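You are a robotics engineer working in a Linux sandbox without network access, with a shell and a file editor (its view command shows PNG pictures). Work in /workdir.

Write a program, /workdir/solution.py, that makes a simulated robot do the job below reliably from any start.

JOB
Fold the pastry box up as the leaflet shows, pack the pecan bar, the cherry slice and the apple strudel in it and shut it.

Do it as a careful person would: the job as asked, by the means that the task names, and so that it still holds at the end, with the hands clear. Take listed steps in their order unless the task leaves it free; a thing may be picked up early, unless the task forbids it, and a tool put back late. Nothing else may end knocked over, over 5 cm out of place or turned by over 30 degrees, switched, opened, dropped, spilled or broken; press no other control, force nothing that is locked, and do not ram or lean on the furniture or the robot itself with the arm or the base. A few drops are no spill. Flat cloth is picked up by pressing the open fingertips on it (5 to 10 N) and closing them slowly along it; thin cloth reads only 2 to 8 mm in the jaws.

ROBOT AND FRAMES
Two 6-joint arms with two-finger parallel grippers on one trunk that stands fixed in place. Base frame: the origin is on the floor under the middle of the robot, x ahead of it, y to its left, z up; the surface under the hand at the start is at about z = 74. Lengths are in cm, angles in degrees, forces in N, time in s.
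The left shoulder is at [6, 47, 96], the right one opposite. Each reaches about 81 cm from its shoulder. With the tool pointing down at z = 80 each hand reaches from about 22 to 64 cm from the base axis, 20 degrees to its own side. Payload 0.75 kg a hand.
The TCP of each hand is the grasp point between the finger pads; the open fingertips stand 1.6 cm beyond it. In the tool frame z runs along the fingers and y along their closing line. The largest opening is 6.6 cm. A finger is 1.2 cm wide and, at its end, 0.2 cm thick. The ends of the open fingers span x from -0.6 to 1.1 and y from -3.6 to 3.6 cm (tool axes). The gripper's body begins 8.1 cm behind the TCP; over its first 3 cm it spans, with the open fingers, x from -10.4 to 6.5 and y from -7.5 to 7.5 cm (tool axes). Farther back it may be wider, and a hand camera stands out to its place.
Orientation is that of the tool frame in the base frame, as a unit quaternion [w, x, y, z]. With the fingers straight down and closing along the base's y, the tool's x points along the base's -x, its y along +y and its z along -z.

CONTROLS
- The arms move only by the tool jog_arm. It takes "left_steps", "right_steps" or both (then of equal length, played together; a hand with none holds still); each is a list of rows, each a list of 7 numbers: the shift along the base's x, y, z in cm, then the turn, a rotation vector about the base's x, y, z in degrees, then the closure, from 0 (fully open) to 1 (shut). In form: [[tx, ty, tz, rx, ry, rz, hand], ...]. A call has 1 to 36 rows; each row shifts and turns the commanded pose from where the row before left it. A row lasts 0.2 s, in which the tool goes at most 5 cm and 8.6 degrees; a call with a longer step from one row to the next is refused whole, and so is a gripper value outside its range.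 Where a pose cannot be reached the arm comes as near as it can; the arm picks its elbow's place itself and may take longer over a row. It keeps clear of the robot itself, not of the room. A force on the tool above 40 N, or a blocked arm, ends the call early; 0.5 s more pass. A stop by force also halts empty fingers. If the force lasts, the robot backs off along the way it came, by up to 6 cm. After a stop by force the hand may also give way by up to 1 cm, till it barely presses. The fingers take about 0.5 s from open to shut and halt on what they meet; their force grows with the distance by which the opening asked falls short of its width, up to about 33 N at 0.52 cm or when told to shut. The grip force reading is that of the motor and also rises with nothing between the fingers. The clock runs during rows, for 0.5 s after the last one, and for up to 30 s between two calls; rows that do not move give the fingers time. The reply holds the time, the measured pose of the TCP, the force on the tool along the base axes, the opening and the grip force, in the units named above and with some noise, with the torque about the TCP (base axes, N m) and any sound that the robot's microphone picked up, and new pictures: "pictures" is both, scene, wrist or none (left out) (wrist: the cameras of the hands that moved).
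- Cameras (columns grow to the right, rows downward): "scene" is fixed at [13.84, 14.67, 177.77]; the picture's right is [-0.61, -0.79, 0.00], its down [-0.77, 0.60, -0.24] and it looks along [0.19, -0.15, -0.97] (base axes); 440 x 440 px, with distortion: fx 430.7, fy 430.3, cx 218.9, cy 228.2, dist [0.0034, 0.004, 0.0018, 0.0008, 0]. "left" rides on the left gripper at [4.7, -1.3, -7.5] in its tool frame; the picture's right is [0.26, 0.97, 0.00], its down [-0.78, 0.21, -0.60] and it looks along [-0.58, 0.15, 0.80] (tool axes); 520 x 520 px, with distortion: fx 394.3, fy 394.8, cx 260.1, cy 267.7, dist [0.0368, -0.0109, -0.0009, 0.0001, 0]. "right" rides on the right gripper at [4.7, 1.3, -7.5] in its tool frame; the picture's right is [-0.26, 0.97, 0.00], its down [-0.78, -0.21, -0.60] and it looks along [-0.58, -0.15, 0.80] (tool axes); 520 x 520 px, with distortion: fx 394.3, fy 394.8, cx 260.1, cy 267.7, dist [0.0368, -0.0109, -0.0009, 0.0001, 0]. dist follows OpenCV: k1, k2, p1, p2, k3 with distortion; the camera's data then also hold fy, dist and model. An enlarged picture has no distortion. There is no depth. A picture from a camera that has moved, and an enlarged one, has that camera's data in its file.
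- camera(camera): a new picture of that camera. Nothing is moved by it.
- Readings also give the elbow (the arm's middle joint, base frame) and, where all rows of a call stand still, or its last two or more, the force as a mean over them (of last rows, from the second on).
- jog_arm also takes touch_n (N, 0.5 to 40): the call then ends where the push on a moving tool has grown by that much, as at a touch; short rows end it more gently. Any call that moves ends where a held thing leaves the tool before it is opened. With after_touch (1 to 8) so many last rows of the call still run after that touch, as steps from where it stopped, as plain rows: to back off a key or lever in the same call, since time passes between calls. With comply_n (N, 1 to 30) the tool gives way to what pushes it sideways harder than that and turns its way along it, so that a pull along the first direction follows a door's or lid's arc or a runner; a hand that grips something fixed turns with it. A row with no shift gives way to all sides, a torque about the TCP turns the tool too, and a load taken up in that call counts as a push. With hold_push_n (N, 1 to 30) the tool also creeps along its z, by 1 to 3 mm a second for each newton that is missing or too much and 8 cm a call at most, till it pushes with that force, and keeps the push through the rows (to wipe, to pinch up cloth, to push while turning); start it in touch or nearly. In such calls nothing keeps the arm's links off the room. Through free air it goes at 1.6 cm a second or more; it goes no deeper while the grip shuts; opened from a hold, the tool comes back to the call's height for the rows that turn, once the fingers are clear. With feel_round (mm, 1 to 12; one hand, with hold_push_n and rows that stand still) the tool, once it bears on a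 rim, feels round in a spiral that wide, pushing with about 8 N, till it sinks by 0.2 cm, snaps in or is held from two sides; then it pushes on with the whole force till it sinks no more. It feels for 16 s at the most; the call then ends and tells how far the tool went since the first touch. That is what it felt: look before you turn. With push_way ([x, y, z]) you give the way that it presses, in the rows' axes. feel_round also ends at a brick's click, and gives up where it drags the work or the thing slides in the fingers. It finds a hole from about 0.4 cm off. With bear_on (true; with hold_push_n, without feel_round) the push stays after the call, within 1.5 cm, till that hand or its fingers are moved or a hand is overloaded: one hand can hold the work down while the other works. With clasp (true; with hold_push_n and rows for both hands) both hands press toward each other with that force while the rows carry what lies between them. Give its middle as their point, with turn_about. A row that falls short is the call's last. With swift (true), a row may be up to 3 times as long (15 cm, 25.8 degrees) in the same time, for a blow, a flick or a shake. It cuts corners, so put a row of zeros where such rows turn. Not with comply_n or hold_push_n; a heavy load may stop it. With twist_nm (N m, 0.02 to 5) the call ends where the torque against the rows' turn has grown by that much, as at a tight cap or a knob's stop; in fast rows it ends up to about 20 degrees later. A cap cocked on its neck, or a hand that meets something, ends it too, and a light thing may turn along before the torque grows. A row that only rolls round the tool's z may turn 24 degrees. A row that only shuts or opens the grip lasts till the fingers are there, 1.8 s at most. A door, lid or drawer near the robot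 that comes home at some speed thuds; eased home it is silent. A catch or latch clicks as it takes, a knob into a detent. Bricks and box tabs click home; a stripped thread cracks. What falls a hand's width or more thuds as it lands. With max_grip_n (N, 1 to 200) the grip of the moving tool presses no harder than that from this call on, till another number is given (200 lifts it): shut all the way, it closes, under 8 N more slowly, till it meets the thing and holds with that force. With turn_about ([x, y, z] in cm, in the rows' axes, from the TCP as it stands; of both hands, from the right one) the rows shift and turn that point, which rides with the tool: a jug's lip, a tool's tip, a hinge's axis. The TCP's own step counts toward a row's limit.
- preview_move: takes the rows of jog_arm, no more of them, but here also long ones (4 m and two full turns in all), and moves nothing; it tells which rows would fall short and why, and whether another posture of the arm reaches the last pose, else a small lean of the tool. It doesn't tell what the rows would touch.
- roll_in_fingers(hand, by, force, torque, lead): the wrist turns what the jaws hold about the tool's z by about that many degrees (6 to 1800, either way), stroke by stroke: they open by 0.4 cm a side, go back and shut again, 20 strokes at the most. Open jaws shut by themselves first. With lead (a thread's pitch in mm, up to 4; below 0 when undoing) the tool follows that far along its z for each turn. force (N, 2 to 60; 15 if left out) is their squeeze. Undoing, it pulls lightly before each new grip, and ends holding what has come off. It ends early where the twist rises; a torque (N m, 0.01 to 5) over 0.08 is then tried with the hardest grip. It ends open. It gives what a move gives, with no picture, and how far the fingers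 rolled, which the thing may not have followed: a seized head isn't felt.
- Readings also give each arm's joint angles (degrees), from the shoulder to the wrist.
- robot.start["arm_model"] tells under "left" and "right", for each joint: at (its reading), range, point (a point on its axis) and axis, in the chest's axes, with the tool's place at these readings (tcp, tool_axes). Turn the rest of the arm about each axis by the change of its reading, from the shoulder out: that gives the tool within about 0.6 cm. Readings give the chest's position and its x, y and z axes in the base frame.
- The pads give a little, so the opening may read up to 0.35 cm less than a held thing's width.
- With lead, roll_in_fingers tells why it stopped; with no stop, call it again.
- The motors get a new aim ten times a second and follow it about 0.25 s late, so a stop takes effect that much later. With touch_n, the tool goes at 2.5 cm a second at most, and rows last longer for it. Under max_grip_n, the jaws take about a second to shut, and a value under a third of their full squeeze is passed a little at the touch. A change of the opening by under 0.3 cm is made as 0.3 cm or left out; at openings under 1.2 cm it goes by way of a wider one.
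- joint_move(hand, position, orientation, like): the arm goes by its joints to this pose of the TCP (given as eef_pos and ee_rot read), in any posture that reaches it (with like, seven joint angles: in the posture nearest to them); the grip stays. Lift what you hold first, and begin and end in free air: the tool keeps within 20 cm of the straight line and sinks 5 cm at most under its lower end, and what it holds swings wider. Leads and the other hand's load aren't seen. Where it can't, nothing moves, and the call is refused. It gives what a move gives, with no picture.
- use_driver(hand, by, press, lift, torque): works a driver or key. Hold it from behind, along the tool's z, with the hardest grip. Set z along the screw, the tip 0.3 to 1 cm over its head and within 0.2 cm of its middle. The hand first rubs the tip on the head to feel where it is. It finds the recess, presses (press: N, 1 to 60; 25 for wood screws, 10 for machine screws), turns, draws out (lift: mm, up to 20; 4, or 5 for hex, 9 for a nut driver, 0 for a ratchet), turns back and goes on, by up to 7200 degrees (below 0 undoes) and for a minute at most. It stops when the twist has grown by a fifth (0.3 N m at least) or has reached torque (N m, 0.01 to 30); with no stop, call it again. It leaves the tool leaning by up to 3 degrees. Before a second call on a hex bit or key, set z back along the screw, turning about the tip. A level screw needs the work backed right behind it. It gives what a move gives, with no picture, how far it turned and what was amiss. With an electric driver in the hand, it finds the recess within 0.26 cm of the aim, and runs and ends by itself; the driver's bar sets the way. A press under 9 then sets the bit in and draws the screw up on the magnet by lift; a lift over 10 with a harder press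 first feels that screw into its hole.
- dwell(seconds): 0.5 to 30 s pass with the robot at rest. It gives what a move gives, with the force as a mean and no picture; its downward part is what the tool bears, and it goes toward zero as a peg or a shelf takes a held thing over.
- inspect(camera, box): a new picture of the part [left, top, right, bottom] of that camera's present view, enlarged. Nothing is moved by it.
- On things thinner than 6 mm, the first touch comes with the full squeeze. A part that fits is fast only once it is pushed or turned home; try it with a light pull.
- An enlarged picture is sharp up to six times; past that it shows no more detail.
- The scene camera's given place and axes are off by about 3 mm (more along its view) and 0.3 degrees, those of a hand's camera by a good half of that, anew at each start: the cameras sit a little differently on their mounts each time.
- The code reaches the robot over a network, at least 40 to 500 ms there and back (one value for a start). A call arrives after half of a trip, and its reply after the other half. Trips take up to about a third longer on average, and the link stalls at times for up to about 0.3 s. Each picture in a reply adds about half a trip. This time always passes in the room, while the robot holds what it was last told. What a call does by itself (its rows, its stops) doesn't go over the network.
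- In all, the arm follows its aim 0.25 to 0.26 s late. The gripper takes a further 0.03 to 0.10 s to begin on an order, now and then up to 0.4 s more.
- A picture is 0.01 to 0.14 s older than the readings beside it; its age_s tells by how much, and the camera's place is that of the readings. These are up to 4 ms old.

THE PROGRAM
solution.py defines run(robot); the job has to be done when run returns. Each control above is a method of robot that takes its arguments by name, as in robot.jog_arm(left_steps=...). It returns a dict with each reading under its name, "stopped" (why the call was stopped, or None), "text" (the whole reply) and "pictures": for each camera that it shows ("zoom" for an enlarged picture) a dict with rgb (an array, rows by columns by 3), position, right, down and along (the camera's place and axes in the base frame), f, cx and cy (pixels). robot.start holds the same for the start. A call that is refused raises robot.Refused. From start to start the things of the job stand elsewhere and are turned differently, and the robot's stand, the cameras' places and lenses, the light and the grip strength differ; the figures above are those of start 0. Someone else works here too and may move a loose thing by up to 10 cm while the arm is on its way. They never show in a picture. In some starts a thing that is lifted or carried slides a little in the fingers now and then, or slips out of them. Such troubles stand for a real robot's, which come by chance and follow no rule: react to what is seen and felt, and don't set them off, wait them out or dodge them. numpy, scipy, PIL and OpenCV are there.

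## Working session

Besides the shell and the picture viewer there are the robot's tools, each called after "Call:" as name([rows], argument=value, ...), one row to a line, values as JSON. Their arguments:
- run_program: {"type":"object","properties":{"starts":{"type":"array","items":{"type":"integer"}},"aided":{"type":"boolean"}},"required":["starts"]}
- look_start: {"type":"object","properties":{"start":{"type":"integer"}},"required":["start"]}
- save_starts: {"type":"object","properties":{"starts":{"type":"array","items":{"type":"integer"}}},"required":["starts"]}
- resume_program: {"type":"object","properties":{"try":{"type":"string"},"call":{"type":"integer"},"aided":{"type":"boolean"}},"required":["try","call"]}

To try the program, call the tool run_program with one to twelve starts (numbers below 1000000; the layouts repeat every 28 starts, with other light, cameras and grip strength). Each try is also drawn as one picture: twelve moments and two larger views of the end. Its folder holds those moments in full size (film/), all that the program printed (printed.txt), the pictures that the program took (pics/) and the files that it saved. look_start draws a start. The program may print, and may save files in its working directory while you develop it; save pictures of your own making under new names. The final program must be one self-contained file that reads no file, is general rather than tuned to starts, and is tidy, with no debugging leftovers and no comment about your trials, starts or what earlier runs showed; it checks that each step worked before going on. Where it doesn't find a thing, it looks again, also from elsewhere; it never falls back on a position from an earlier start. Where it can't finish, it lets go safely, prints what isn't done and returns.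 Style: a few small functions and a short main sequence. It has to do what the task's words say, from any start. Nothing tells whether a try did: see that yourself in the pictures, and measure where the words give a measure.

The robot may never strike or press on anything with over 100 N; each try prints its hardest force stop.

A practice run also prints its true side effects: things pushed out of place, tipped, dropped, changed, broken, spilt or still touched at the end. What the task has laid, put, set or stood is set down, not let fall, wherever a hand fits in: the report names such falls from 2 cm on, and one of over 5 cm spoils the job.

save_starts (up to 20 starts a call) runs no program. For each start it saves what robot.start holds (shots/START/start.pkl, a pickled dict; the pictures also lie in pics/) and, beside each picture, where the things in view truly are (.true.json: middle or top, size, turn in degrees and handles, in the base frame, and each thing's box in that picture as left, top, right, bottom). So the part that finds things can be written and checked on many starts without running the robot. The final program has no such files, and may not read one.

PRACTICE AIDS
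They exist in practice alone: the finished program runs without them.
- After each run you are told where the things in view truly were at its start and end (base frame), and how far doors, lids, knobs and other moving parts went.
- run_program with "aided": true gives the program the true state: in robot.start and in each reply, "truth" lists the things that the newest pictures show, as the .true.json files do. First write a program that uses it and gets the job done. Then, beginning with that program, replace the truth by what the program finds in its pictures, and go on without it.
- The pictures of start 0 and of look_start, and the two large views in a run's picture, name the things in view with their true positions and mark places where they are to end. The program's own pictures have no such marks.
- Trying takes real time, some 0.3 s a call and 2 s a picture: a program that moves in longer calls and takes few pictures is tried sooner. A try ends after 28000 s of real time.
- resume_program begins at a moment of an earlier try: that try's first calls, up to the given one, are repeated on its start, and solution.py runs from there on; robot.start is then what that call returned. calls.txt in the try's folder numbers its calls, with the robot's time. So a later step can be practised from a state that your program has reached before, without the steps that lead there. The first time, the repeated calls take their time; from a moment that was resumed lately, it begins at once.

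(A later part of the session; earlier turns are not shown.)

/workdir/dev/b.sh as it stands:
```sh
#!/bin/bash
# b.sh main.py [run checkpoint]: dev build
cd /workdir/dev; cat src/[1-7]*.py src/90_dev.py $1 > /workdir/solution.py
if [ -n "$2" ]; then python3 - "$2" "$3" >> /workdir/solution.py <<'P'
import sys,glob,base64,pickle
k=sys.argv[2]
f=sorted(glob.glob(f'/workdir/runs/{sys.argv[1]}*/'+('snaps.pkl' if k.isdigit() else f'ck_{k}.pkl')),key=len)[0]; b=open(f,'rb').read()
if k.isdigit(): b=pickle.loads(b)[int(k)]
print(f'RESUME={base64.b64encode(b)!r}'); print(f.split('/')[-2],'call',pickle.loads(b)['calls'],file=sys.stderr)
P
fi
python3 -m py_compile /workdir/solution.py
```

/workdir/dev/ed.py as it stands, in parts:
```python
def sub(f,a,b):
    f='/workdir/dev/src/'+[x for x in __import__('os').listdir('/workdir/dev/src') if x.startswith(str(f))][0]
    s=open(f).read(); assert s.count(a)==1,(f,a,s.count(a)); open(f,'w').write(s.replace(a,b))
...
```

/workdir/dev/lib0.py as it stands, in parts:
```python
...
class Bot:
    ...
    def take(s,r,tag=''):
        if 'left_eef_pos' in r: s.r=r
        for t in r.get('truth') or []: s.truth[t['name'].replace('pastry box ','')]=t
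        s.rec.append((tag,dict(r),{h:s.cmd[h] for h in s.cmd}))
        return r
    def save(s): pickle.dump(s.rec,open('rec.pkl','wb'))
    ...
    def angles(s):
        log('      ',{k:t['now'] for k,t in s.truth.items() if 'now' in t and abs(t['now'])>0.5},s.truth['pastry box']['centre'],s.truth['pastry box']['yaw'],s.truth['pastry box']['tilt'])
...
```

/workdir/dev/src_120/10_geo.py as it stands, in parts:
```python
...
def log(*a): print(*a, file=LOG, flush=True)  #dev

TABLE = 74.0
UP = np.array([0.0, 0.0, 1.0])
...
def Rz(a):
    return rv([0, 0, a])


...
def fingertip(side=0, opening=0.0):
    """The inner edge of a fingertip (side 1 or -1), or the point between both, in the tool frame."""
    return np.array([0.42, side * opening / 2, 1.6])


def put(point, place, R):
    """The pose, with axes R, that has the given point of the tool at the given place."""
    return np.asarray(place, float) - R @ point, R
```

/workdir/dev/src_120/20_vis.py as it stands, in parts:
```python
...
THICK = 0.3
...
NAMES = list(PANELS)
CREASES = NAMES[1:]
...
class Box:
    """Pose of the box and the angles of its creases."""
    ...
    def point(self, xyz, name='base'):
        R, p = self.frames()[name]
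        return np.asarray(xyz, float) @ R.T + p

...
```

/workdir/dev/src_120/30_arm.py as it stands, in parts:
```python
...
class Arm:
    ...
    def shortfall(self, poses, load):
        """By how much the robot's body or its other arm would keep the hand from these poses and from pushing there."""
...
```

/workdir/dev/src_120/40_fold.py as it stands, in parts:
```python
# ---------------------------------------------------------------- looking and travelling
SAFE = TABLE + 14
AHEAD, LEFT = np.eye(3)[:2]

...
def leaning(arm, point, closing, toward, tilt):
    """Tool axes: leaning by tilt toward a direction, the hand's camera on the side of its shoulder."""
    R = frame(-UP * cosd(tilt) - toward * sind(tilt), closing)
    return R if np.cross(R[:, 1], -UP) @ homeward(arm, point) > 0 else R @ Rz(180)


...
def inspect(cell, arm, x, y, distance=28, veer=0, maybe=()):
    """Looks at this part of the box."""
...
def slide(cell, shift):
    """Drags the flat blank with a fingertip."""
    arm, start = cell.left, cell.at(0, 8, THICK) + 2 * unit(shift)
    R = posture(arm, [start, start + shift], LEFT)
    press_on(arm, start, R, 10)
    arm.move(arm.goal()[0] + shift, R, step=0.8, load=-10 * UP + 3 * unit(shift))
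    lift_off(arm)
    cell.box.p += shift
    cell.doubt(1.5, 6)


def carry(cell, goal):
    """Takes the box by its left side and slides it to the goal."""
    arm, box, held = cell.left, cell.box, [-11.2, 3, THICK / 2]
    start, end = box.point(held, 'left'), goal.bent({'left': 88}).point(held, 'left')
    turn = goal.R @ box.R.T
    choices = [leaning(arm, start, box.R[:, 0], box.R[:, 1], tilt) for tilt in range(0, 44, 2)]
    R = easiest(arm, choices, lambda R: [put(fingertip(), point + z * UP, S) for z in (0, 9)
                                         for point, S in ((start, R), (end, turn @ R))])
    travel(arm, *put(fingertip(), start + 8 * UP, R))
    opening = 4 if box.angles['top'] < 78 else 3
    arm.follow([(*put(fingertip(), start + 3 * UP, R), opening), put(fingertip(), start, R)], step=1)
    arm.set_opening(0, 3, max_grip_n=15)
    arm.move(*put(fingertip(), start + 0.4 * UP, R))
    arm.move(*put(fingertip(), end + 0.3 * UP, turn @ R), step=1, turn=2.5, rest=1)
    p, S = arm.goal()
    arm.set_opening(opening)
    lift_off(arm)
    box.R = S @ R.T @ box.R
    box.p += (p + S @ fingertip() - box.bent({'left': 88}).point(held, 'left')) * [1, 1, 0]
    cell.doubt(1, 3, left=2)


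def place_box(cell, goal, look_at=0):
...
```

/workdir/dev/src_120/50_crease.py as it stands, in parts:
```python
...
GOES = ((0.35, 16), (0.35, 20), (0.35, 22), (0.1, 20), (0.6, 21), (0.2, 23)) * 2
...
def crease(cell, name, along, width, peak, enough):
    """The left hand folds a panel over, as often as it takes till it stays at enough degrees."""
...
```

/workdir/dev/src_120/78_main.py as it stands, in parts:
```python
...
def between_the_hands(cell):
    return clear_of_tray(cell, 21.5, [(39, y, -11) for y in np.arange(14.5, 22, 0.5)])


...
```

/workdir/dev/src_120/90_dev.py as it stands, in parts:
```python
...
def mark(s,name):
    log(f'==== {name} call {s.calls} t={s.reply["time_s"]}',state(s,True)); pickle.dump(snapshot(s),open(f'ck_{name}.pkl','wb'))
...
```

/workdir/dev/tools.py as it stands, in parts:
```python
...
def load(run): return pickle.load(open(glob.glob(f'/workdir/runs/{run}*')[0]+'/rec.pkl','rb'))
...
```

```bash
cd /workdir/runs/120_start153; ls pics | grep png | sort -n | tr '\n' ' '; grep camera calls.txt | awk '{printf "%s(%s) ",$1,$2}'; cd /workdir/dev; cat mont.py; cat src/50_crease.py
```

```text
000_left.png 000_right.png 000_scene.png 003_left.png 006_left.png 011_right.png 013_right.png 016_right.png 018_right.png 036_left.png 039_left.png 068_left.png 071_left.png 101_left.png 104_left.png 125_left.png 128_left.png 159_left.png 172_left.png 175_left.png 194_left.png 197_left.png 221_left.png 223_left.png 243_left.png 246_left.png 265_left.png 267_left.png 292_left.png 294_left.png 321_left.png 323_left.png 344_left.png 346_left.png 374_left.png 376_left.png 401_left.png 403_left.png 432_left.png 445_left.png 448_left.png 450_left.png 452_left.png 466_left.png 468_left.png 470_left.png 472_left.png 485_left.png 488_left.png 490_left.png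 492_left.png 505_left.png 507_left.png 510_left.png 512_left.png 523_left.png 526_right.png 541_left.png 543_left.png 545_left.png 547_left.png 561_left.png 563_left.png 565_left.png 567_left.png 581_left.png 583_left.png 585_left.png 587_left.png 600_left.png 602_left.png 604_left.png 607_left.png 617_left.png 620_right.png 635_left.png 637_left.png 639_left.png 641_left.png 654_left.png 656_left.png 658_left.png 660_left.png 674_left.png 676_left.png 678_left.png 680_left.png 694_left.png 696_left.png 698_left.png 700_left.png 3(2.7) 5(8.6) 9(15.9) 11(18.9) 13(23.0) 15(25.6) 29(52.1) 31(55.4) 55(88.0) 57(91.7) 82(128.5) 84(132.3) 102(161.0) 104(164.7) 131(206.6) 143(230.4) 145(234.9) 163(259.4) 165(264.6) 187(294.8) 189(300.0) 208(325.5) 210(330.5) 228(356.9) 230(361.8) 253(392.7) 255(397.6) 280(435.8) 282(440.7) 302(470.8) 304(475.5) 330(517.1) 332(521.9) 356(554.8) 358(559.4) 385(598.0) 398(622.7) 400(624.5) 402(628.4) 404(632.9) 417(657.3) 419(659.0) 421(662.9) 423(667.4) 436(691.7) 438(693.4) 440(697.3) 442(701.8) 455(726.5) 457(728.3) 459(732.1) 461(736.7) 472(751.2) 475(760.3) 489(792.0) 491(793.7) 493(797.6) 495(802.1) 508(826.4) 510(828.1) 512(832.0) 514(836.6) 527(860.8) 529(862.5) 531(866.4) 533(870.9) 546(895.7) 548(897.4) 550(901.3) 552(906.1) 562(919.7) 565(928.7) 579(959.9) 581(961.6) 583(965.4) 585(969.8) 598(993.4) 600(995.0) 602(998.9) 604(1003.3) 617(1027.4) 619(1029.1) 621(1033.0) 623(1037.5) 636(1061.5) 638(1063.2) 640(1067.1) 642(1071.7) import sys,glob
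from PIL import Image, ImageDraw
import numpy as np
cols=int(sys.argv[1]); sz=int(sys.argv[2]); f=sys.argv[3:]
a=[]
for x in f:
    im=Image.open(x).convert('RGB').resize((sz,sz),Image.LANCZOS); ImageDraw.Draw(im).text((3,3),x.split('/')[-1][:-4],fill=(255,255,0)); a.append(np.array(im))
while len(a)%cols: a.append(a[0]*0)
Image.fromarray(np.vstack([np.hstack(a[i:i+cols]) for i in range(0,len(a),cols)])).save('/workdir/pics/t.png')


# ---------------------------------------------------------------- creasing a panel that lies on the table
PRESS, SQUEEZE, ROCK = 24.0, 11.0, 44.0
# For each go at a crease: the outer fingertip's gap over the table (degrees) and its bite on a flat panel's edge (N).
GOES = ((0.35, 16), (0.35, 20), (0.35, 22), (0.1, 20), (0.6, 21), (0.2, 23)) * 2


def rest_angle(peak):
    """Where a crease springs back to after it was bent this far."""
    return 0.62 * max(0, peak - 12)


class Pinch:
    """One fingertip stands on the card inside a crease; the other takes the panel's edge and,
    as the hand rocks inward and shuts, carries it up and over."""

    def __init__(self, cell, arm, name, along, width):
        self.cell, self.arm, self.name, self.along, self.width = cell, arm, name, along, width
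        self.aim()
        self.side = max((1, -1), key=self.room)

    def aim(self):
        parent, point, axis, _ = PANELS['top' if self.name == 'inner' else self.name]
        box = self.cell.box
        self.angle = angle = box.angles[self.name]
        self.out = box.R @ np.cross(UP, [*axis, 0])
        self.inset = min(OPEN - 0.45 - self.width * cosd(max(0, angle - 8)) - angle / 150, 0.85 * self.width)
        self.anchor = box.point([*(point + np.abs(axis) * self.along), THICK], parent) - self.inset * self.out

    def room(self, side):
        self.side = side
        return self.arm.leeway(self.pose(0, OPEN, 6), self.lookout(),
                               *[self.pose(tilt, opening) for tilt in np.linspace(0, ROCK, 9) for opening in (1, OPEN)])

    def farthest(self):
        """How far the hand can rock."""
        return next((tilt for tilt in np.arange(ROCK, 30, -3)
                     if self.arm.leeway(self.pose(tilt, 1), self.pose(tilt, OPEN)) > 0.5), 30)

    def pose(self, tilt, opening, lift=0.0):
        R = rv(tilt * np.cross(self.out, UP)) @ frame(-UP, self.side * self.out)
        return put(fingertip(-self.side, opening), self.anchor + lift * UP, R)

    def lookout(self):
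        """A pose from which the camera sees the panel and the card inside it."""
        p, R = self.pose(15, OPEN, 11)
        return p - 5 * self.out, R

    def opening_for(self, angle, tilt):
        """The opening at which the outer finger has the panel at this angle."""
        r = np.linspace(0, self.width, 200)
        u = r * cosd(angle) + THICK / 2 * sind(angle) + self.inset
        z = r * sind(angle) - THICK / 2 * (cosd(angle) + 1)
        across, up = u * cosd(tilt) + z * sind(tilt), z * cosd(tilt) - u * sind(tilt)
        return (across - 0.05 * up)[up >= 0].max(initial=0.4)

    def planted(self):
        p, R = self.arm.pose()
        return p + R @ fingertip(-self.side, self.arm.read('opening'))

    def rock(self, tilt, opening, asked, squeeze=SQUEEZE, rest=2):
        """Turns about the planted fingertip, keeping up its push. Gives the new opening, or 0 after a stop."""
        through = self.arm.follow([(*self.pose(tilt, opening), asked)], turn=2, rest=rest,
                                  load=self.arm.firmer(PRESS), max_grip_n=squeeze)
        return self.arm.read('opening') * through

    def plant(self, gap):
        """Stands the inner fingertip on the card, the outer one off the table by gap degrees. Gives the tilt."""
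        arm, tilt, axis = self.arm, 1.0, np.cross(self.out, UP)
        arm.wake()
        arm.follow([self.pose(tilt, OPEN, 6), self.pose(tilt, OPEN, 0.8)], step=1.6)
        arm.settle()
        arm.move(*self.pose(tilt, OPEN), step=0.4)
        arm.push(-PRESS * UP)
        on_one = arm.read('torque') @ axis
        while self.angle < 22 and tilt > -7:
            tilt -= 0.7
            arm.move(*self.pose(tilt, OPEN), rest=1)
            if arm.read('torque') @ axis > on_one + 0.8:
                tilt += gap
                break
        arm.move(*self.pose(tilt, OPEN), rest=2, load=-PRESS * (UP + 0.25 * self.out))
        return tilt

    def pry(self, tilt, bite, enough):
        """Bites the edge of a low panel and rocks till it slips or is well up. Gives the tilt and the angle reached."""
        level, reached, squeeze = tilt, 0, bite if self.angle < 3.5 else SQUEEZE
        opening = self.rock(tilt, 6.1, 4.0, min(squeeze, 16), rest=5)
        while tilt < self.farthest() - 5 and opening > 4.4 and rest_angle(reached) < enough + 8:
            reached = self.angle + (tilt - level + 3) * 6.1 / self.width
            tilt += 6
            opening = self.rock(tilt, opening - 0.1, 4.0, squeeze, rest=1)
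        return tilt, reached

    def close(self, tilt, peak):
        """Shuts the fingers on a raised panel, rocking inward. Gives the tilt and the angle reached."""
        opening = asked = self.arm.read('opening')
        last = self.farthest()
        for _ in range(24):
            goal = self.opening_for(92 + (peak - 92) * tilt / last, tilt)
            if opening > asked + 0.25 or opening < goal + 0.2:
                if tilt >= last:
                    break
                tilt = min(last, tilt + 7)
                goal = self.opening_for(92 + (peak - 92) * tilt / last, tilt)
            asked = max(goal - 0.1, opening - 0.7)
            NOTE.append(f'a{tilt:.0f} ask{asked:.1f} goal{goal:.1f}')  #dev
            opening = self.rock(tilt, opening - 0.2, asked)
            if not opening:
                return tilt, (self.angle + peak) / 2
        return tilt, peak

    def fold(self, peak, enough, gap, bite):
        """Gives the angle at which the panel should stay. The tip leaves the card upright, or it may take it along."""
        arm, level = self.arm, self.plant(gap)
        first = self.planted()
        tilt, reached = self.pry(level, bite, enough) if self.angle < 30 else (level, 0)
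        if self.angle > 12 and tilt - level < 7 and not arm.guessed:
            tilt, reached = self.close(tilt, peak)
        arm.grip = 1 - arm.read('opening') / OPEN
        push = -UP * (4 if arm.guessed else 0.6 * PRESS)
        arm.follow([(*self.pose(tilt, OPEN), OPEN)], step=0.3, rest=2, load=push)
        arm.move(*self.pose(8, OPEN), turn=5, rest=1, load=0.55 * push)
        self.cell.box.p += (self.planted() - first) * [1, 1, 0]
        arm.push(np.zeros(3))
        arm.move(*self.pose(8, OPEN, 6))
        return max(self.angle, rest_angle(reached))


def crease(cell, name, along, width, peak, enough):
    """The left hand folds a panel over, as often as it takes till it stays at enough degrees."""
    arm = cell.left
    for gap, bite in GOES:
        if cell.box.angles[name] >= enough:
            return
        pinch = Pinch(cell, arm, name, along, width)
        travel(arm, *pinch.lookout(), height=TABLE + 11)
        if arm.grip:
            arm.set_opening(OPEN, 1)
        if not locate(cell, arm) or cell.box.angles[name] >= enough:
            continue
        pinch.aim()
        angle = pinch.fold(peak, enough, gap, bite)
        log('   expect', name, round(angle))  #dev
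        cell.doubt(0.8, 2.5)
        cell.expect(name, angle, 5 if angle >= rest_angle(peak) else 8 + angle / 6)
        inspect(cell, arm, *cell.in_box_frame(pinch.anchor - 3 * pinch.out)[:2], 30,
                maybe=[{name: pinch.angle}, {name: (pinch.angle + angle) / 2}])
        if angle > 60 and cell.box.angles[name] > 50:
            peak = min(180, peak + np.clip((enough + 2 - cell.box.angles[name]) / 0.62, 0, 8))
    raise Trouble(f'the {name} panel does not stay up')
```

```bash
cd /workdir; python3 - <<'E'
from PIL import Image, ImageDraw
import glob
fs=sorted(glob.glob('runs/120_start153/film/*'))[5:]
im=Image.new('RGB',(640*3,400*3))
for i,f in enumerate(fs):
    c=Image.open(f).convert('RGB'); ImageDraw.Draw(c).text((4,4),f[-12:],fill=(255,255,255))
    im.paste(c,((i%3)*640,(i//3)*400))
im.save('pics/t.png')
E
```

```text
(no output)
```

View /workdir/pics/t.png

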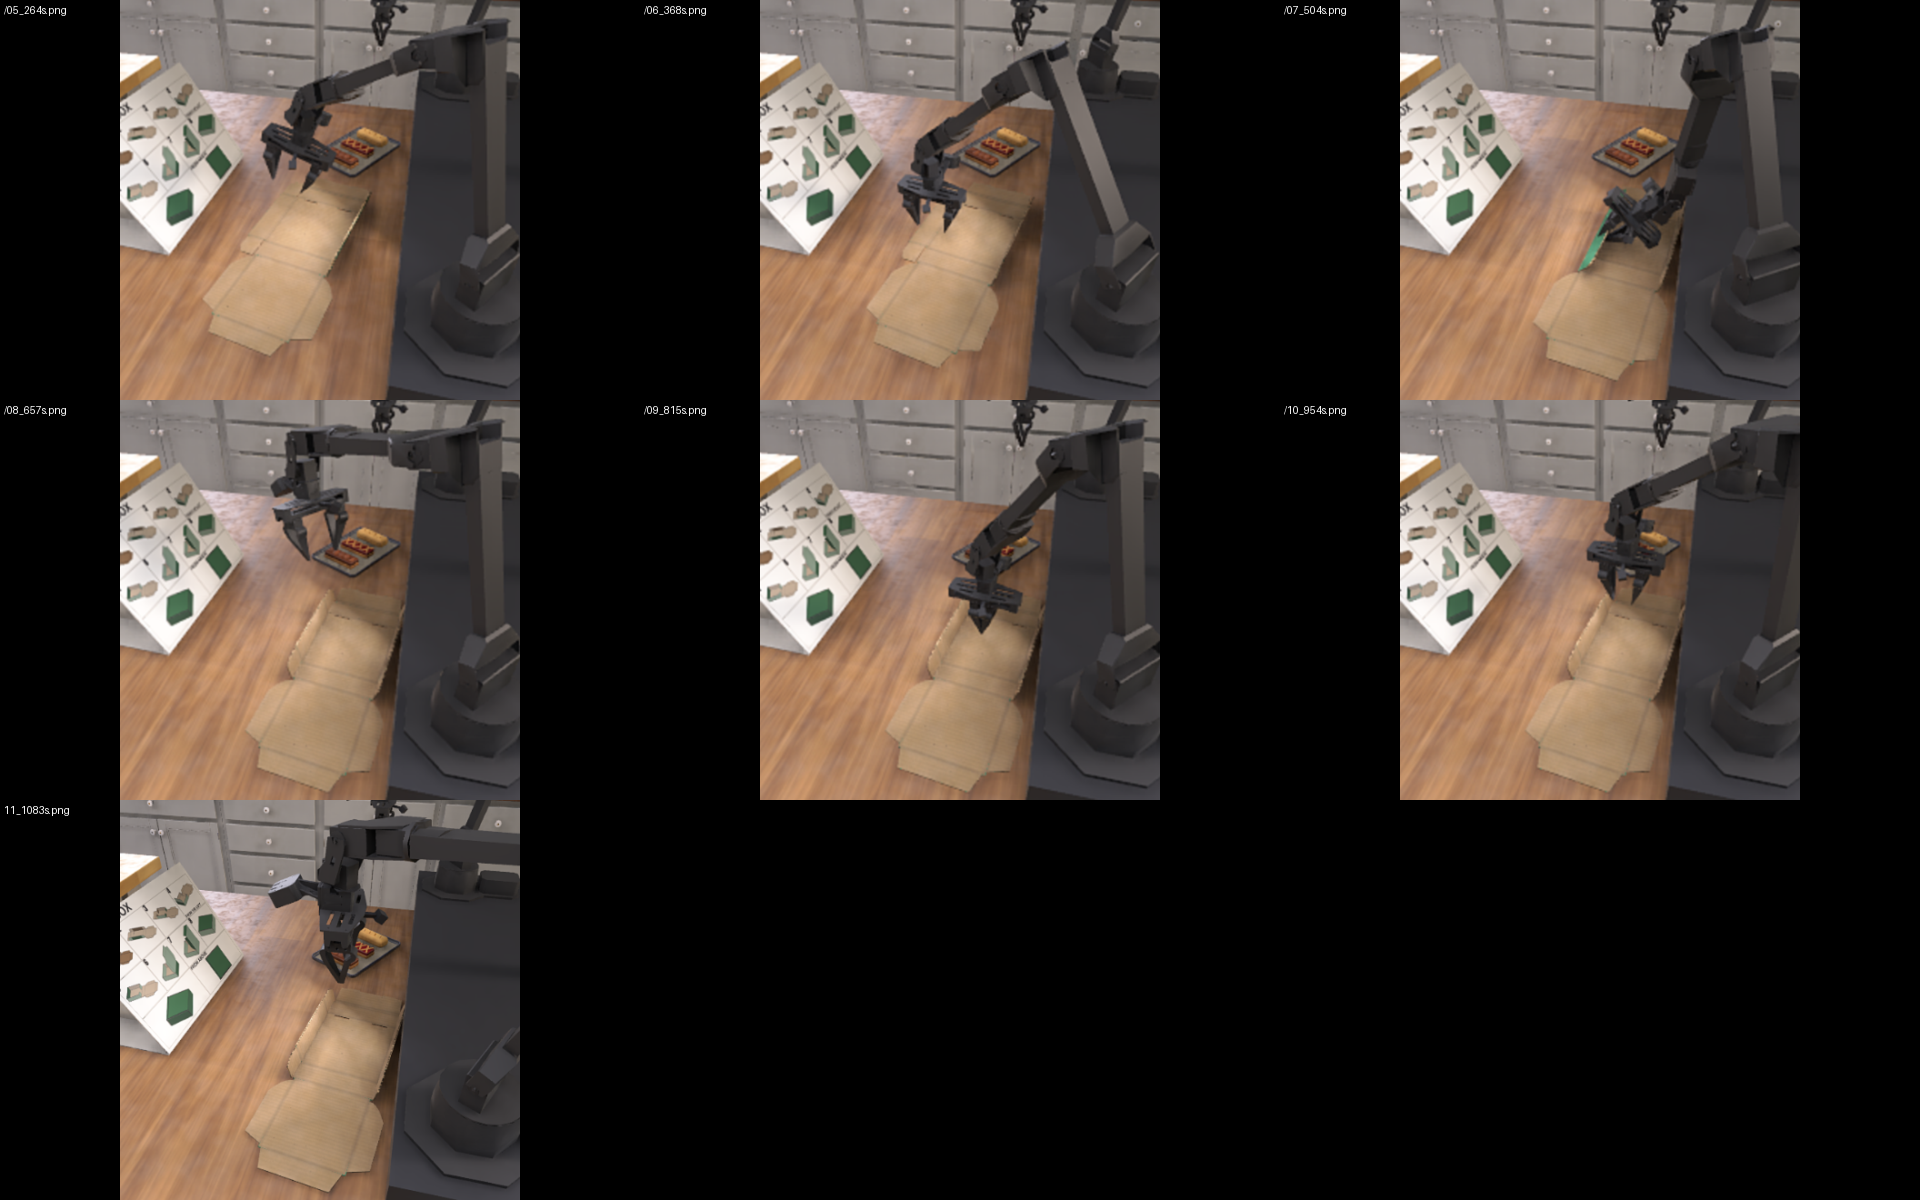

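```bash
cd /workdir/runs/120_start153/pics; python3 - <<'E'
import json,glob
for f in sorted(glob.glob('*_left.json')):
    n=int(f[:3])
    if 150<n<475:
        d=json.load(open(f)); print(n,[round(x,1) for x in d['position']],[round(x,2) for x in d['along']])
E
python3 /workdir/dev/mont.py 6 300 175_left.png 197_left.png 223_left.png 246_left.png 267_left.png 294_left.png 323_left.png 346_left.png 376_left.png 403_left.png 432_left.png 445_left.png 448_left.png 450_left.png 452_left.png 466_left.png 468_left.png 470_left.png
```

```text
159 [31.0, 23.4, 105.7] [0.38, -0.07, -0.92]
172 [33.5, 22.2, 105.7] [0.38, -0.05, -0.92]
175 [41.5, 26.4, 95.1] [0.25, -0.61, -0.75]
194 [37.2, 24.2, 105.8] [0.39, -0.02, -0.92]
197 [40.4, 26.7, 95.1] [0.26, -0.61, -0.75]
221 [36.4, 24.6, 105.4] [0.39, -0.02, -0.92]
223 [38.7, 27.3, 95.0] [0.25, -0.61, -0.75]
243 [34.5, 25.1, 105.6] [0.38, -0.03, -0.92]
246 [37.0, 27.6, 95.0] [0.26, -0.61, -0.75]
265 [33.0, 25.4, 105.5] [0.38, -0.04, -0.92]
267 [35.0, 28.0, 95.1] [0.25, -0.61, -0.75]
292 [31.0, 26.0, 105.7] [0.38, -0.05, -0.92]
294 [33.9, 28.1, 95.3] [0.26, -0.61, -0.75]
321 [30.0, 26.2, 105.5] [0.38, -0.05, -0.92]
323 [32.3, 28.6, 95.0] [0.26, -0.61, -0.75]
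344 [28.5, 27.0, 105.5] [0.38, -0.06, -0.92]
346 [30.5, 29.1, 95.2] [0.29, -0.6, -0.74]
374 [27.0, 27.7, 105.6] [0.38, -0.07, -0.92]
376 [23.1, 13.5, 95.3] [0.56, -0.09, -0.82]
401 [23.0, 17.2, 105.5] [0.35, -0.17, -0.92]
403 [22.9, 13.8, 95.3] [0.57, -0.09, -0.82]
432 [23.2, 17.9, 105.5] [0.35, -0.17, -0.92]
445 [33.3, 22.4, 105.5] [0.38, -0.06, -0.92]
448 [32.4, 26.0, 111.2] [0.38, -0.03, -0.92]
450 [35.6, 29.3, 111.7] [0.28, -0.24, -0.93]
452 [23.7, 27.6, 105.6] [0.37, -0.1, -0.93]
466 [33.3, 22.4, 105.5] [0.38, -0.06, -0.92]
468 [32.5, 25.9, 111.3] [0.38, -0.04, -0.92]
470 [35.7, 29.3, 111.6] [0.28, -0.24, -0.93]
472 [23.5, 27.8, 105.7] [0.37, -0.1, -0.92]
```

View /workdir/pics/t.png

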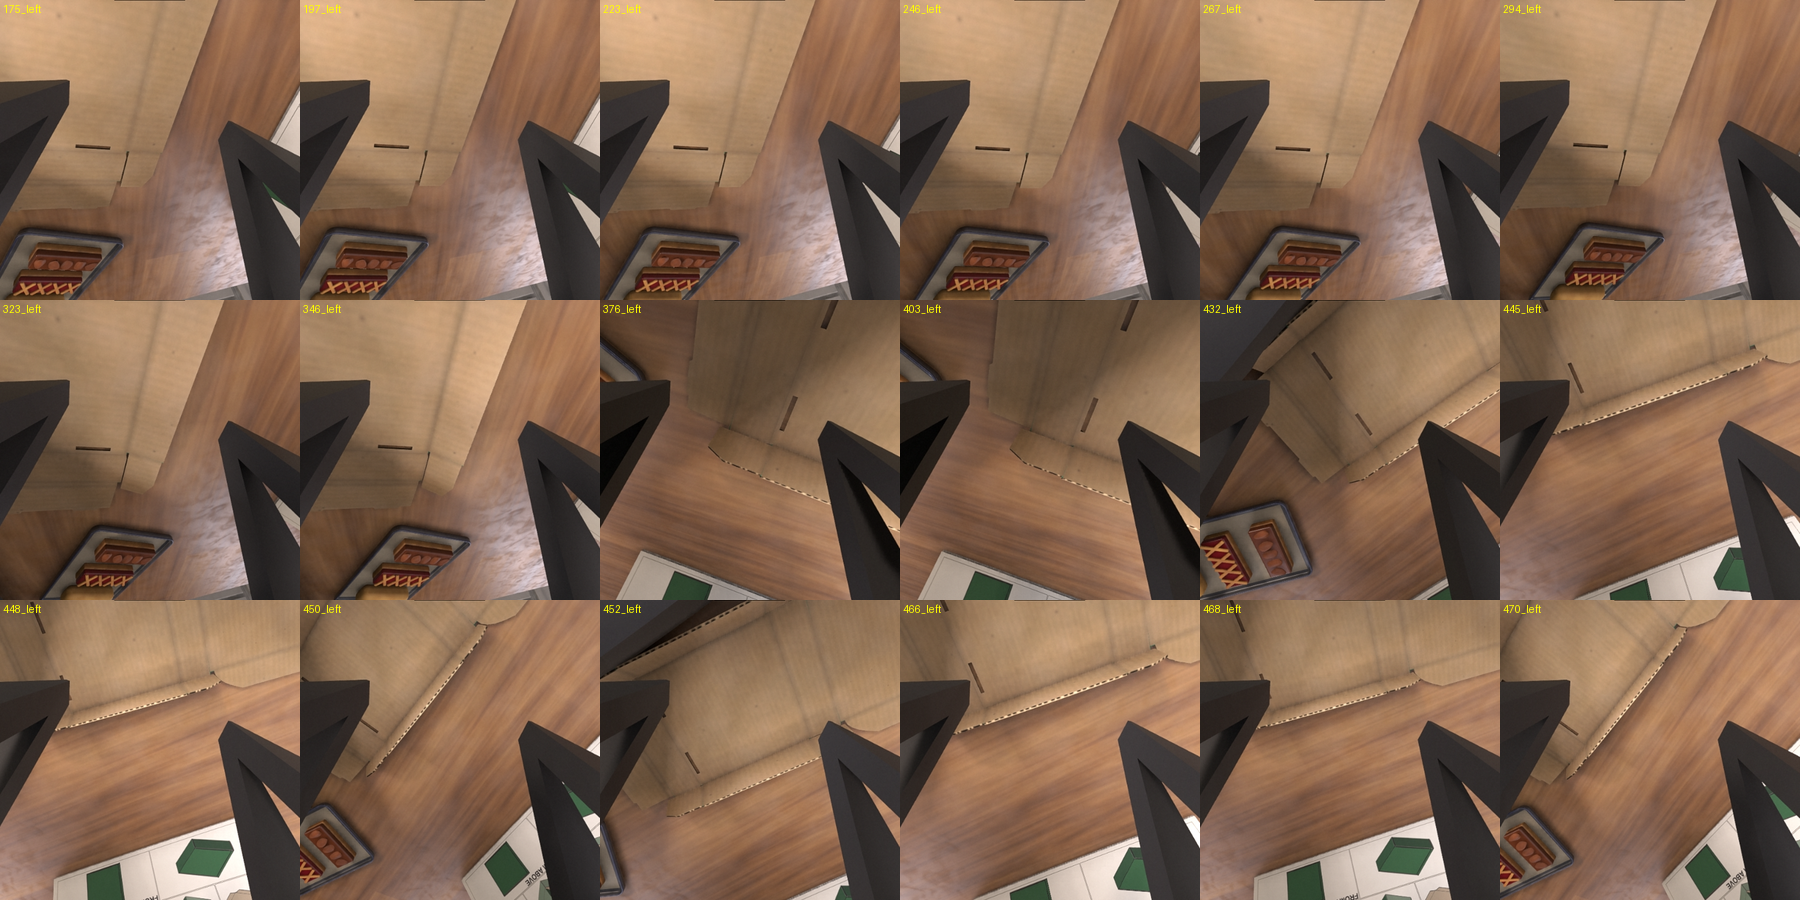

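```bash
cd /workdir/dev; cat ed.py; python3 - <<'E'
from ed import *
sub(40,'''def carry(cell, goal):''','''def keep_off_the_stand(cell):
    """Drags the empty box outward before its left side is too near the robot for the hand to take."""
    if cell.box.p[0] < NEAREST:
        slide(cell, (NEAREST + 5 - cell.box.p[0]) * AHEAD)
        inspect(cell, cell.left, 0, 0, 32)


def carry(cell, goal):''')
sub(40,'''"""Drags the flat blank with a fingertip."""''','''"""Drags the card with a fingertip."""''')
sub(40,'''SAFE = TABLE + 14
''','''SAFE, NEAREST = TABLE + 14, 33
''')
sub(50,'''    for gap, bite in GOES:
        if cell.box.angles[name] >= enough:''','''    for gap, bite in GOES:
        keep_off_the_stand(cell)
        if cell.box.angles[name] >= enough:''')
E
cat > m4.py <<'E'
def main(cell):
    A={n:0. for n in NAMES}; A.update({'left':75,'right':75})
    cell.box=Box([28.5,24,TABLE],Rz(-7),A)
    cell.cov[24:,24:]=np.diag(np.square([0.5,0.5,2]+[0.3]*len(CREASES)))
    cell.tray=(np.array([32.9,-15.7,TABLE+1.6]),-119)
    for a in ((0,10,30,-30),(0,0,30,30),(0,0,32)): inspect(cell,cell.left,*a)
    arm=cell.left
    for x in (36,34,33,32,31,30,29):
        for y in (17,24):
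            box=Box([x,y,TABLE],Rz(-9),A); start=box.point([-11.2,3,THICK/2],'left')
            out=[]
            for tilt in (0,14):
                R=leaning(arm,start,box.R[:,0],box.R[:,1],tilt)
                try: out.append(round(arm.shortfall([put(fingertip(),start+z*UP,R) for z in (14,8,3,0)],np.zeros(3)),1))
                except Trouble as e: out.append(str(e)[:60])
            log('probe',x,y,out)
    cell.verbose=1
    crease(cell,'right',3,4.5,134,70)
    cell.mark('slid')
    crease(cell, 'inner', 0, 5.0, 100, 12)
    place_box(cell, between_the_hands(cell))
    cell.mark('placed')
E
./b.sh m4.py
```

```text
def sub(f,a,b):
    f='/workdir/dev/src/'+[x for x in __import__('os').listdir('/workdir/dev/src') if x.startswith(str(f))][0]
    s=open(f).read(); assert s.count(a)==1,(f,a,s.count(a)); open(f,'w').write(s.replace(a,b))
def cut(f,a,b,new):
    f='/workdir/dev/src/'+[x for x in __import__('os').listdir('/workdir/dev/src') if x.startswith(str(f))][0]
    s=open(f).read(); assert s.count(a)==1,(f,a,s.count(a)); i=s.index(a); j=s.index(b,i) if b else len(s); open(f,'w').write(s[:i]+new+s[j:])
```

Call:
resume_program(try="120_start153", call=355, aided=true)

```text
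start 153: the program ran to its end; ended at 724 s after 128 calls; force stops 2, the hardest at 50 N; side effects: none; picture: runs/121_start153/film.png
truly, at the start (base frame, cm): pastry box middle [33.3, 20.6, 74.1], turned 25.0 degrees; pecan bar middle [36.5, -9.3, 75.6], turned -120.0 degrees; pastry box inside top [33.2, 20.8, 74.3], turned 25.0 degrees; cherry slice middle [32.9, -15.7, 75.5], turned -120.0 degrees; apple strudel middle [29.3, -22.2, 75.8], turned -122.0 degrees; pastry box right side middle [42.9, 25.2, 74.1], turned to 0.0 degrees (shut 90.0, open 0.0); pastry box front wall middle [38.1, 10.5, 74.1], turned to -0.0 degrees (shut 90.0, open 0.0); pastry box wall top middle [39.2, 8.2, 74.1], turned to -0.0 degrees (shut 90.0, open 0.0); pastry box right front ear middle [47.8, 14.9, 74.1], turned to -0.0 degrees (shut 90.0, open 0.0); baking tray middle [32.9, -15.7, 74.5], turned -119.0 degrees; pastry box left side middle [23.7, 16.1, 74.1], turned to 0.0 degrees (shut 90.0, open 0.0); pastry box back wall middle [28.5, 30.7, 74.1], turned to -0.0 degrees (shut 90.0, open 0.0); pastry box inner wall middle [40.3, 5.9, 74.1], turned to -0.0 degrees (shut 90.0, open 0.0); pastry box right back ear middle [38.2, 35.2, 74.1], turned to 0.0 degrees (shut 90.0, open 0.0); pastry box left front ear middle [28.6, 5.8, 74.1], turned to -0.0 degrees (shut 90.0, open 0.0); pastry box left back ear middle [18.9, 26.1, 74.1], turned to 0.0 degrees (shut 90.0, open 0.0)
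truly, at the end (base frame, cm): pastry box middle [38.7, 19.0, 74.1], turned -10.0 degrees; pecan bar middle [36.5, -9.3, 75.6], turned -120.0 degrees; pastry box inside top [38.7, 19.2, 74.3], turned -10.0 degrees; cherry slice middle [32.9, -15.7, 75.5], turned -120.0 degrees; apple strudel middle [29.3, -22.2, 75.8], turned -122.0 degrees; pastry box left side middle [29.9, 20.6, 76.4], turned to 76.3 degrees (shut 90.0, open 0.0); pastry box left back ear middle [31.8, 31.5, 76.3], turned to -1.1 degrees (shut 90.0, open 0.0); pastry box right side middle [47.7, 17.4, 76.3], turned to 71.5 degrees (shut 90.0, open 0.0); pastry box back wall middle [40.7, 30.0, 74.2], turned to 0.0 degrees (shut 90.0, open 0.0); pastry box left front ear middle [27.9, 9.3, 76.4], turned to 1.3 degrees (shut 90.0, open 0.0); pastry box right back ear middle [49.6, 28.3, 76.3], turned to -0.4 degrees (shut 90.0, open 0.0); pastry box front wall middle [36.7, 8.0, 74.2], turned to 0.0 degrees (shut 90.0, open 0.0); pastry box right front ear middle [45.6, 6.1, 76.3], turned to -0.4 degrees (shut 90.0, open 0.0); pastry box wall top middle [36.2, 5.4, 74.2], turned to 0.7 degrees (shut 90.0, open 0.0); pastry box inner wall middle [35.8, 3.2, 75.2], turned to 26.8 degrees (shut 90.0, open 0.0); pastry box lid middle [42.5, 40.5, 74.2], turned to -0.0 degrees (shut 90.0, open 0.0)
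truly, parts that move: pastry box right side turns from 90 (shut) to 0 (open) degrees: 0 at the start, 0 to 134.3 on the way, 71.5 at the end; pastry box front wall turns from 90 (shut) to 0 (open) degrees: -0 at the start, -0.1 to 0.4 on the way, 0 at the end; pastry box wall top turns from 90 (shut) to 0 (open) degrees: -0 at the start, -0 to 12.1 on the way, 0.7 at the end; pastry box right front ear turns from 90 (shut) to 0 (open) degrees: -0 at the start, -0.4 to 0.3 on the way, -0.4 at the end; pastry box left side turns from 90 (shut) to 0 (open) degrees: 0 at the start, 0 to 135.5 on the way, 76.3 at the end; pastry box back wall turns from 90 (shut) to 0 (open) degrees: -0 at the start, -0.5 to 0.3 on the way, 0 at the end; pastry box inner wall turns from 90 (shut) to 0 (open) degrees: -0 at the start, -0.1 to 58.1 on the way, 26.8 at the end; pastry box right back ear turns from 90 (shut) to 0 (open) degrees: 0 at the start, -0.4 to 0.5 on the way, -0.4 at the end
```

```bash
cd /workdir/runs/121_start153; ls | head -30; grep -v '   room' log.txt | cut -c1-170 | head -170
```

```text
calls.txt
ck_placed.pkl
ck_slid.pkl
film
film.png
fit_0003.jpg
fit_0005.jpg
fit_0007.jpg
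fit_0049.jpg
fit_0062.jpg
fit_0064.jpg
fit_0090.jpg
fit_0092.jpg
fit_0116.jpg
fit_0128.jpg
log.txt
pics
printed.txt
replies.pkl
snaps.pkl
solution.py
  3   look0 q=0.56 177 [143, 177, 176, 175] step [ 2.  -0.6  1.9 -0.4 -1.1  0.5] err [ 0.2  1.  -0.2] LFE=0±0(2)
  5   look1 q=0.57 217 [214, 217, 217, 217] step [-0.1  0.1  0.2  0.2 -0.2  0.1] err [0.3 0.9 0.5] 
  7   look2 q=0.60 176 [176, 176, 176, 176] step [ 0.2  0.  -0.1  0.1 -0.   0.1] err [0.4 0.8 0.4] 
probe 36 17 [0, 0]
probe 36 24 [0, 0]
probe 34 17 [0, 0]
probe 34 24 [0, 0]
probe 33 17 [0, 0]
probe 33 24 [0, 0]
probe 32 17 [3.5, 3.3]
probe 32 24 [3.6, 3.1]
probe 31 17 [2.3, 2.6]
probe 31 24 [2.4, 2.5]
probe 30 17 [1.5, 2.3]
probe 30 24 [1.6, 2.3]
probe 29 17 [2.2, 2.4]
probe 29 24 [2.2, 2.4]
36l 1.8,8.4,9.3 e-0.2,0.2,-0.1 F1,-1,4 w6.55/0  left=75.4 right=75.2 @28.2,22.3,-6 
37l 1.8,8.4,8.2 e-0.2,0.2,-0.1 F1,0,4 w6.55/0   
38l 1.7,8.5,8.0 e-0.3,0.3,-0.3 F-1,1,3 w0.14/0   
39l 1.8,8.3,1.1 e-0.2,0.1,-0.2 F-0,-0,4 w0.14/0   
40l 2.0,8.1,1.4 e-0.0,-0.1,0.1 F-0,-0,-6 w0.14/0   
41l 2.0,8.1,0.5 e0.1,-0.1,0.2 F-3,-0,4 w0.14/0   
42l 1.9,8.2,0.1 e-0.1,-0.0,-0.2 F3,-0,3 w0.14/0   
43l 11.1,9.3,-0.0 e-0.3,0.2,-0.3 F-8,3,6 w0.14/0  right=72.9 @32.1,22.3,-7 
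44l 11.3,9.3,0.1 e-0.1,0.2,-0.2 F-3,1,0 w0.14/0  right=71.6 
45l 11.6,9.2,9.3 e0.2,0.1,-0.0 F1,-0,-7 w0.14/0   
46l 2.0,8.3,12.4 e-0.0,0.1,-0.0 F2,-0,-5 w0.14/0   
47l -4.2,2.7,23.4 e-0.1,0.2,0.0 F-7,4,-4 w0.14/0   
48l -4.3,2.7,23.5 e-0.2,0.3,0.0 F-5,2,-2 w6.59/0   
 49   look3 q=0.59 138 [-16, 138, 138, 138] step [-0.2  0.6 -1.  -5.1  0.2  0.2] err [0.7 0.9 0.5] right=75±0(72)
==== slid call 49 t=594.1 left=75.4 right=71.5 @32.2,22.3,-7
50l 1.9,8.3,9.6 e-0.1,0.1,0.1 F1,-0,5 w6.59/0   
51l 1.8,8.4,8.4 e-0.2,0.2,0.1 F1,0,3 w6.59/0   
52l 1.7,8.5,8.2 e-0.3,0.3,-0.1 F-0,-0,2 w0.20/0   
53l 1.9,8.4,1.3 e-0.1,0.2,0.0 F1,-0,3 w0.20/0   
54l 1.9,8.5,0.2 e-0.1,0.2,-0.1 F2,-0,4 w0.20/0   
55l 1.7,8.6,-0.1 e-0.3,0.3,-0.4 F1,-1,6 w0.20/0   
56l 6.7,9.0,-0.1 e-0.4,0.2,-0.4 F-8,2,5 w0.18/0   @35.0,22.2,-8 
57l 6.8,9.0,-0.1 e-0.3,0.2,-0.4 F-5,2,-1 w0.20/0   
58l 7.0,8.9,9.5 e-0.0,0.1,0.2 F0,0,-6 w0.20/0   
59l 1.9,8.3,12.5 e-0.1,0.1,0.1 F1,-0,-6 w0.20/0   
60l -4.2,2.5,23.5 e-0.1,0.1,0.1 F-7,4,-2 w0.20/0   
61l -4.2,2.5,23.6 e-0.1,0.1,0.1 F1,-1,-0 w6.55/0   
 62   look4 q=0.60 180 [-4, 180, 180, 180] step [ 0.  -0.  -0.4 -2.4 -0.1  0.1] err [0.6 0.8 1. ] right=75±0(72)
63l 0.1,-10.0,12.3 e0.1,0.4,0.1 F1,1,4 w6.55/0   
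 64   look5 q=0.68 114 [75, 113, 114, 114] step [ 0.2  0.3 -0.1 -0.4 -0.  -0.1] err [0.5 0.8 0.4] right=75±0(72)
65l -0.1,-15.4,1.3 e-0.1,0.2,0.2 F1,-1,4 w6.55/0   
66l -0.1,-15.3,0.9 e-0.1,0.2,-0.3 F-6,7,3 w6.55/0   
67l 0.1,-15.6,1.2 e0.1,-0.1,0.0 F-2,1,-5 w6.55/0   
68l 0.1,-15.7,0.4 e0.1,-0.1,0.1 F-6,7,4 w6.55/0   
69l 0.1,-15.6,-0.1 e0.1,-0.0,-0.5 F4,-4,20 w6.53/0   
70l 0.1,-15.5,-0.2 e0.1,-0.0,-0.5 F-2,2,17 w6.48/0   
71l 0.0,-15.5,-0.2 e0.0,-0.0,-0.5 F-2,2,18 w6.50/0   
72l 0.0,-15.5,-0.3 e0.0,-0.0,-0.5 F-1,2,18 w6.50/0   
73l 0.0,-15.5,-0.3 e0.0,-0.0,-0.5 F-1,2,18 w6.50/0   
74l 0.0,-15.5,-0.3 e0.0,0.0,-0.4 F-3,5,18 w6.53/0   
75l 0.0,-15.5,-0.3 e0.0,0.1,-0.5 F5,-11,16 w6.43/0   
76l -0.1,-15.1,-0.3 e-0.1,0.2,-0.5 F4,-10,17 w5.87/15   
77l -0.1,-15.0,0.0 e-0.1,0.1,-0.5 F2,-8,21 w5.83/15  top=3.6 inner=6.3 @35.1,22.7,-8 
78l -0.1,-14.9,0.3 e-0.1,0.2,-0.5 F6,-12,23 w5.80/14  top=7.2 inner=10.2 
79l -0.1,-14.7,0.6 e-0.1,0.2,-0.4 F5,-10,24 w5.72/13  top=11.0 inner=14.2 
80l -0.3,-14.5,0.7 e-0.3,0.3,-0.6 F4,-9,20 w4.57/12  top=10.4 inner=16.5 @35.2,23.4,-9 
81l -0.4,-14.2,0.9 e-0.4,-0.0,-0.4 F7,-13,20 w4.54/11  top=10.1 inner=23.9 
82l -0.5,-13.9,1.1 e-0.4,0.1,-0.5 F3,-9,21 w4.48/11  inner=30.7 
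83l -0.5,-13.7,1.2 e-0.5,0.2,-0.5 F1,-5,29 w4.43/9  top=6.8 inner=41.6 
84l -0.4,-14.6,1.8 e-0.4,0.2,-0.6 F-3,4,4 w6.52/0  inner=15.7 
85l -0.2,-15.5,0.3 e-0.1,0.0,-0.5 F-6,6,4 w6.57/0   
86l 0.1,-15.5,0.4 e-0.1,-0.0,-0.4 F-3,4,-0 w6.61/0   
87l 0.2,-15.7,6.5 e0.1,-0.1,-0.2 F0,-0,-6 w6.61/0   
   expect inner 22
88l 0.3,-15.7,12.1 e0.1,-0.2,-0.3 F1,0,-6 w6.61/0   
89l -3.0,-6.4,21.4 e0.0,-0.1,-0.1 F2,-2,-4 w6.61/0   
 90   look6 q=0.64 177 [64, 177, 177, 177] step [ 0.2 -0.2 -1.7  0.5  1.3  0.1] err [ 0.6  0.6 -0.3] inner=9±4(16) right=75±0(72)
91l 0.2,-10.5,12.7 e0.2,0.0,0.5 F3,-2,2 w6.61/0   
 92   look7 q=0.68 115 [53, 115, 115, 115] step [ 0.2 -0.   0.1 -0.1  0.3 -0. ] err [ 0.4  0.7 -0.2] inner=10±2(16) right=75±0(72)
93l -0.0,-15.7,1.3 e-0.0,-0.1,0.2 F1,0,3 w6.61/0   
94l -0.0,-15.7,1.1 e-0.0,-0.1,0.0 F1,-1,3 w6.61/0   
95l 0.1,-15.6,0.3 e0.1,0.0,-0.0 F1,-2,4 w6.61/0   
96l -0.1,-15.4,-0.1 e-0.1,0.2,-0.5 F2,-3,25 w6.55/0   
97l -0.1,-15.4,-0.2 e-0.1,0.2,-0.5 F-4,3,21 w6.57/0   
98l -0.1,-15.4,-0.2 e-0.1,0.2,-0.5 F-4,4,21 w6.59/0   
99l -0.1,-15.4,-0.3 e-0.1,0.2,-0.5 F-5,5,21 w6.61/0   
100l -0.1,-15.4,-0.3 e-0.1,0.2,-0.5 F-5,4,20 w6.59/0   
101l -0.1,-15.4,-0.3 e-0.1,0.2,-0.5 F-6,7,20 w6.57/0   
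102l -0.1,-15.4,-0.3 e-0.1,0.2,-0.5 F5,-9,20 w6.52/0   
103l -0.1,-15.0,-0.3 e-0.1,0.3,-0.5 F7,-11,15 w5.90/10  inner=16.3 
104l -0.1,-15.0,0.0 e-0.1,0.2,-0.5 F4,-10,19 w5.81/10  inner=23.7 
105l -0.1,-14.8,0.4 e-0.1,0.3,-0.4 F7,-12,24 w5.71/10  top=3.9 inner=30.1 
106l -0.1,-14.7,0.6 e-0.1,0.3,-0.4 F6,-10,25 w5.60/10  top=6.0 inner=36.3 
107l -0.1,-14.4,0.9 e-0.1,0.4,-0.4 F5,-11,22 w5.42/10  top=7.8 inner=43.5 
108l -0.1,-14.2,1.1 e-0.1,0.4,-0.5 F5,-10,20 w5.06/9  top=6.7 inner=53.3 
109l -0.4,-13.9,1.1 e-0.3,0.4,-0.6 F4,-9,20 w4.50/8  top=5.3 inner=58.1 @35.5,24.3,-10 
110l -0.3,-14.7,1.7 e-0.3,0.4,-0.5 F-4,3,2 w6.53/0  inner=26.8 
111l -0.2,-15.4,0.3 e-0.2,0.1,-0.4 F-7,6,6 w6.55/0   
112l 0.0,-15.4,0.3 e-0.1,0.1,-0.4 F-2,2,1 w6.57/0   
113l 0.2,-15.6,6.4 e0.1,-0.1,-0.4 F1,0,-6 w6.57/0   
   expect inner 24
114l 0.0,-15.6,12.1 e-0.1,-0.0,-0.3 F1,-1,-6 w6.57/0   
115l -3.3,-6.5,21.2 e0.0,0.0,-0.3 F2,-2,-5 w6.57/0   
116   look8 q=0.62 188 [108, 185, 184, 185] step [ 0.2 -0.1 -0.8  0.2  0.7  0. ] err [0.5 0.5 0. ] inner=30±4(27) right=75±0(72)
117l -9.0,3.0,12.5 e0.1,-0.0,0.1 F6,-5,-2 w6.57/0   
118l -9.0,3.0,10.8 e0.1,0.0,-0.1 F0,0,3 w6.57/0   
119l -9.3,3.1,2.7 e-0.2,0.1,-0.2 F0,-0,4 w3.98/0   
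120l -9.0,3.1,2.6 e0.1,0.1,-0.2 F3,-1,5 w0.31/19  left=82.8 
121l -9.2,3.2,3.1 e-0.1,0.2,-0.1 F2,0,-6 w0.22/17  left=88.2 @35.0,24.6,-10 z74.4 tilt2 
122l -4.6,-1.6,3.2 e0.1,0.0,-0.0 F-5,4,3 w0.22/17  left=87.9 @38.7,19.0,-10 z74.5 tilt2 
123l -4.6,-1.6,3.2 e0.0,0.1,-0.0 F-1,1,-1 w4.01/0  left=76.3 
124l -4.6,-1.6,3.2 e0.0,0.1,-0.0 F-2,1,-2 w4.01/0   
125l -4.5,-1.8,12.2 e0.1,-0.1,-0.0 F0,-1,-6 w4.01/0   
126l -3.7,2.1,21.3 e0.1,-0.0,-0.1 F-8,5,-3 w4.01/0   
127l -3.7,2.1,21.4 e0.1,-0.0,-0.1 F-5,2,-1 w6.61/0   
128   look9 q=0.57 186 [168, 186, 186, 186] step [ 0.1 -0.   1.1  0.2  0.   0. ] err [0.5 0.6 0.1] inner=29±4(27) right=75±0(72)
==== placed call 128 t=723.4 inner=26.8 left=76.3 right=71.5 @38.7,19.0,-10
==== end call 128 t 723.4 inner=26.8 left=76.3 right=71.5 @38.7,19.0,-10
```

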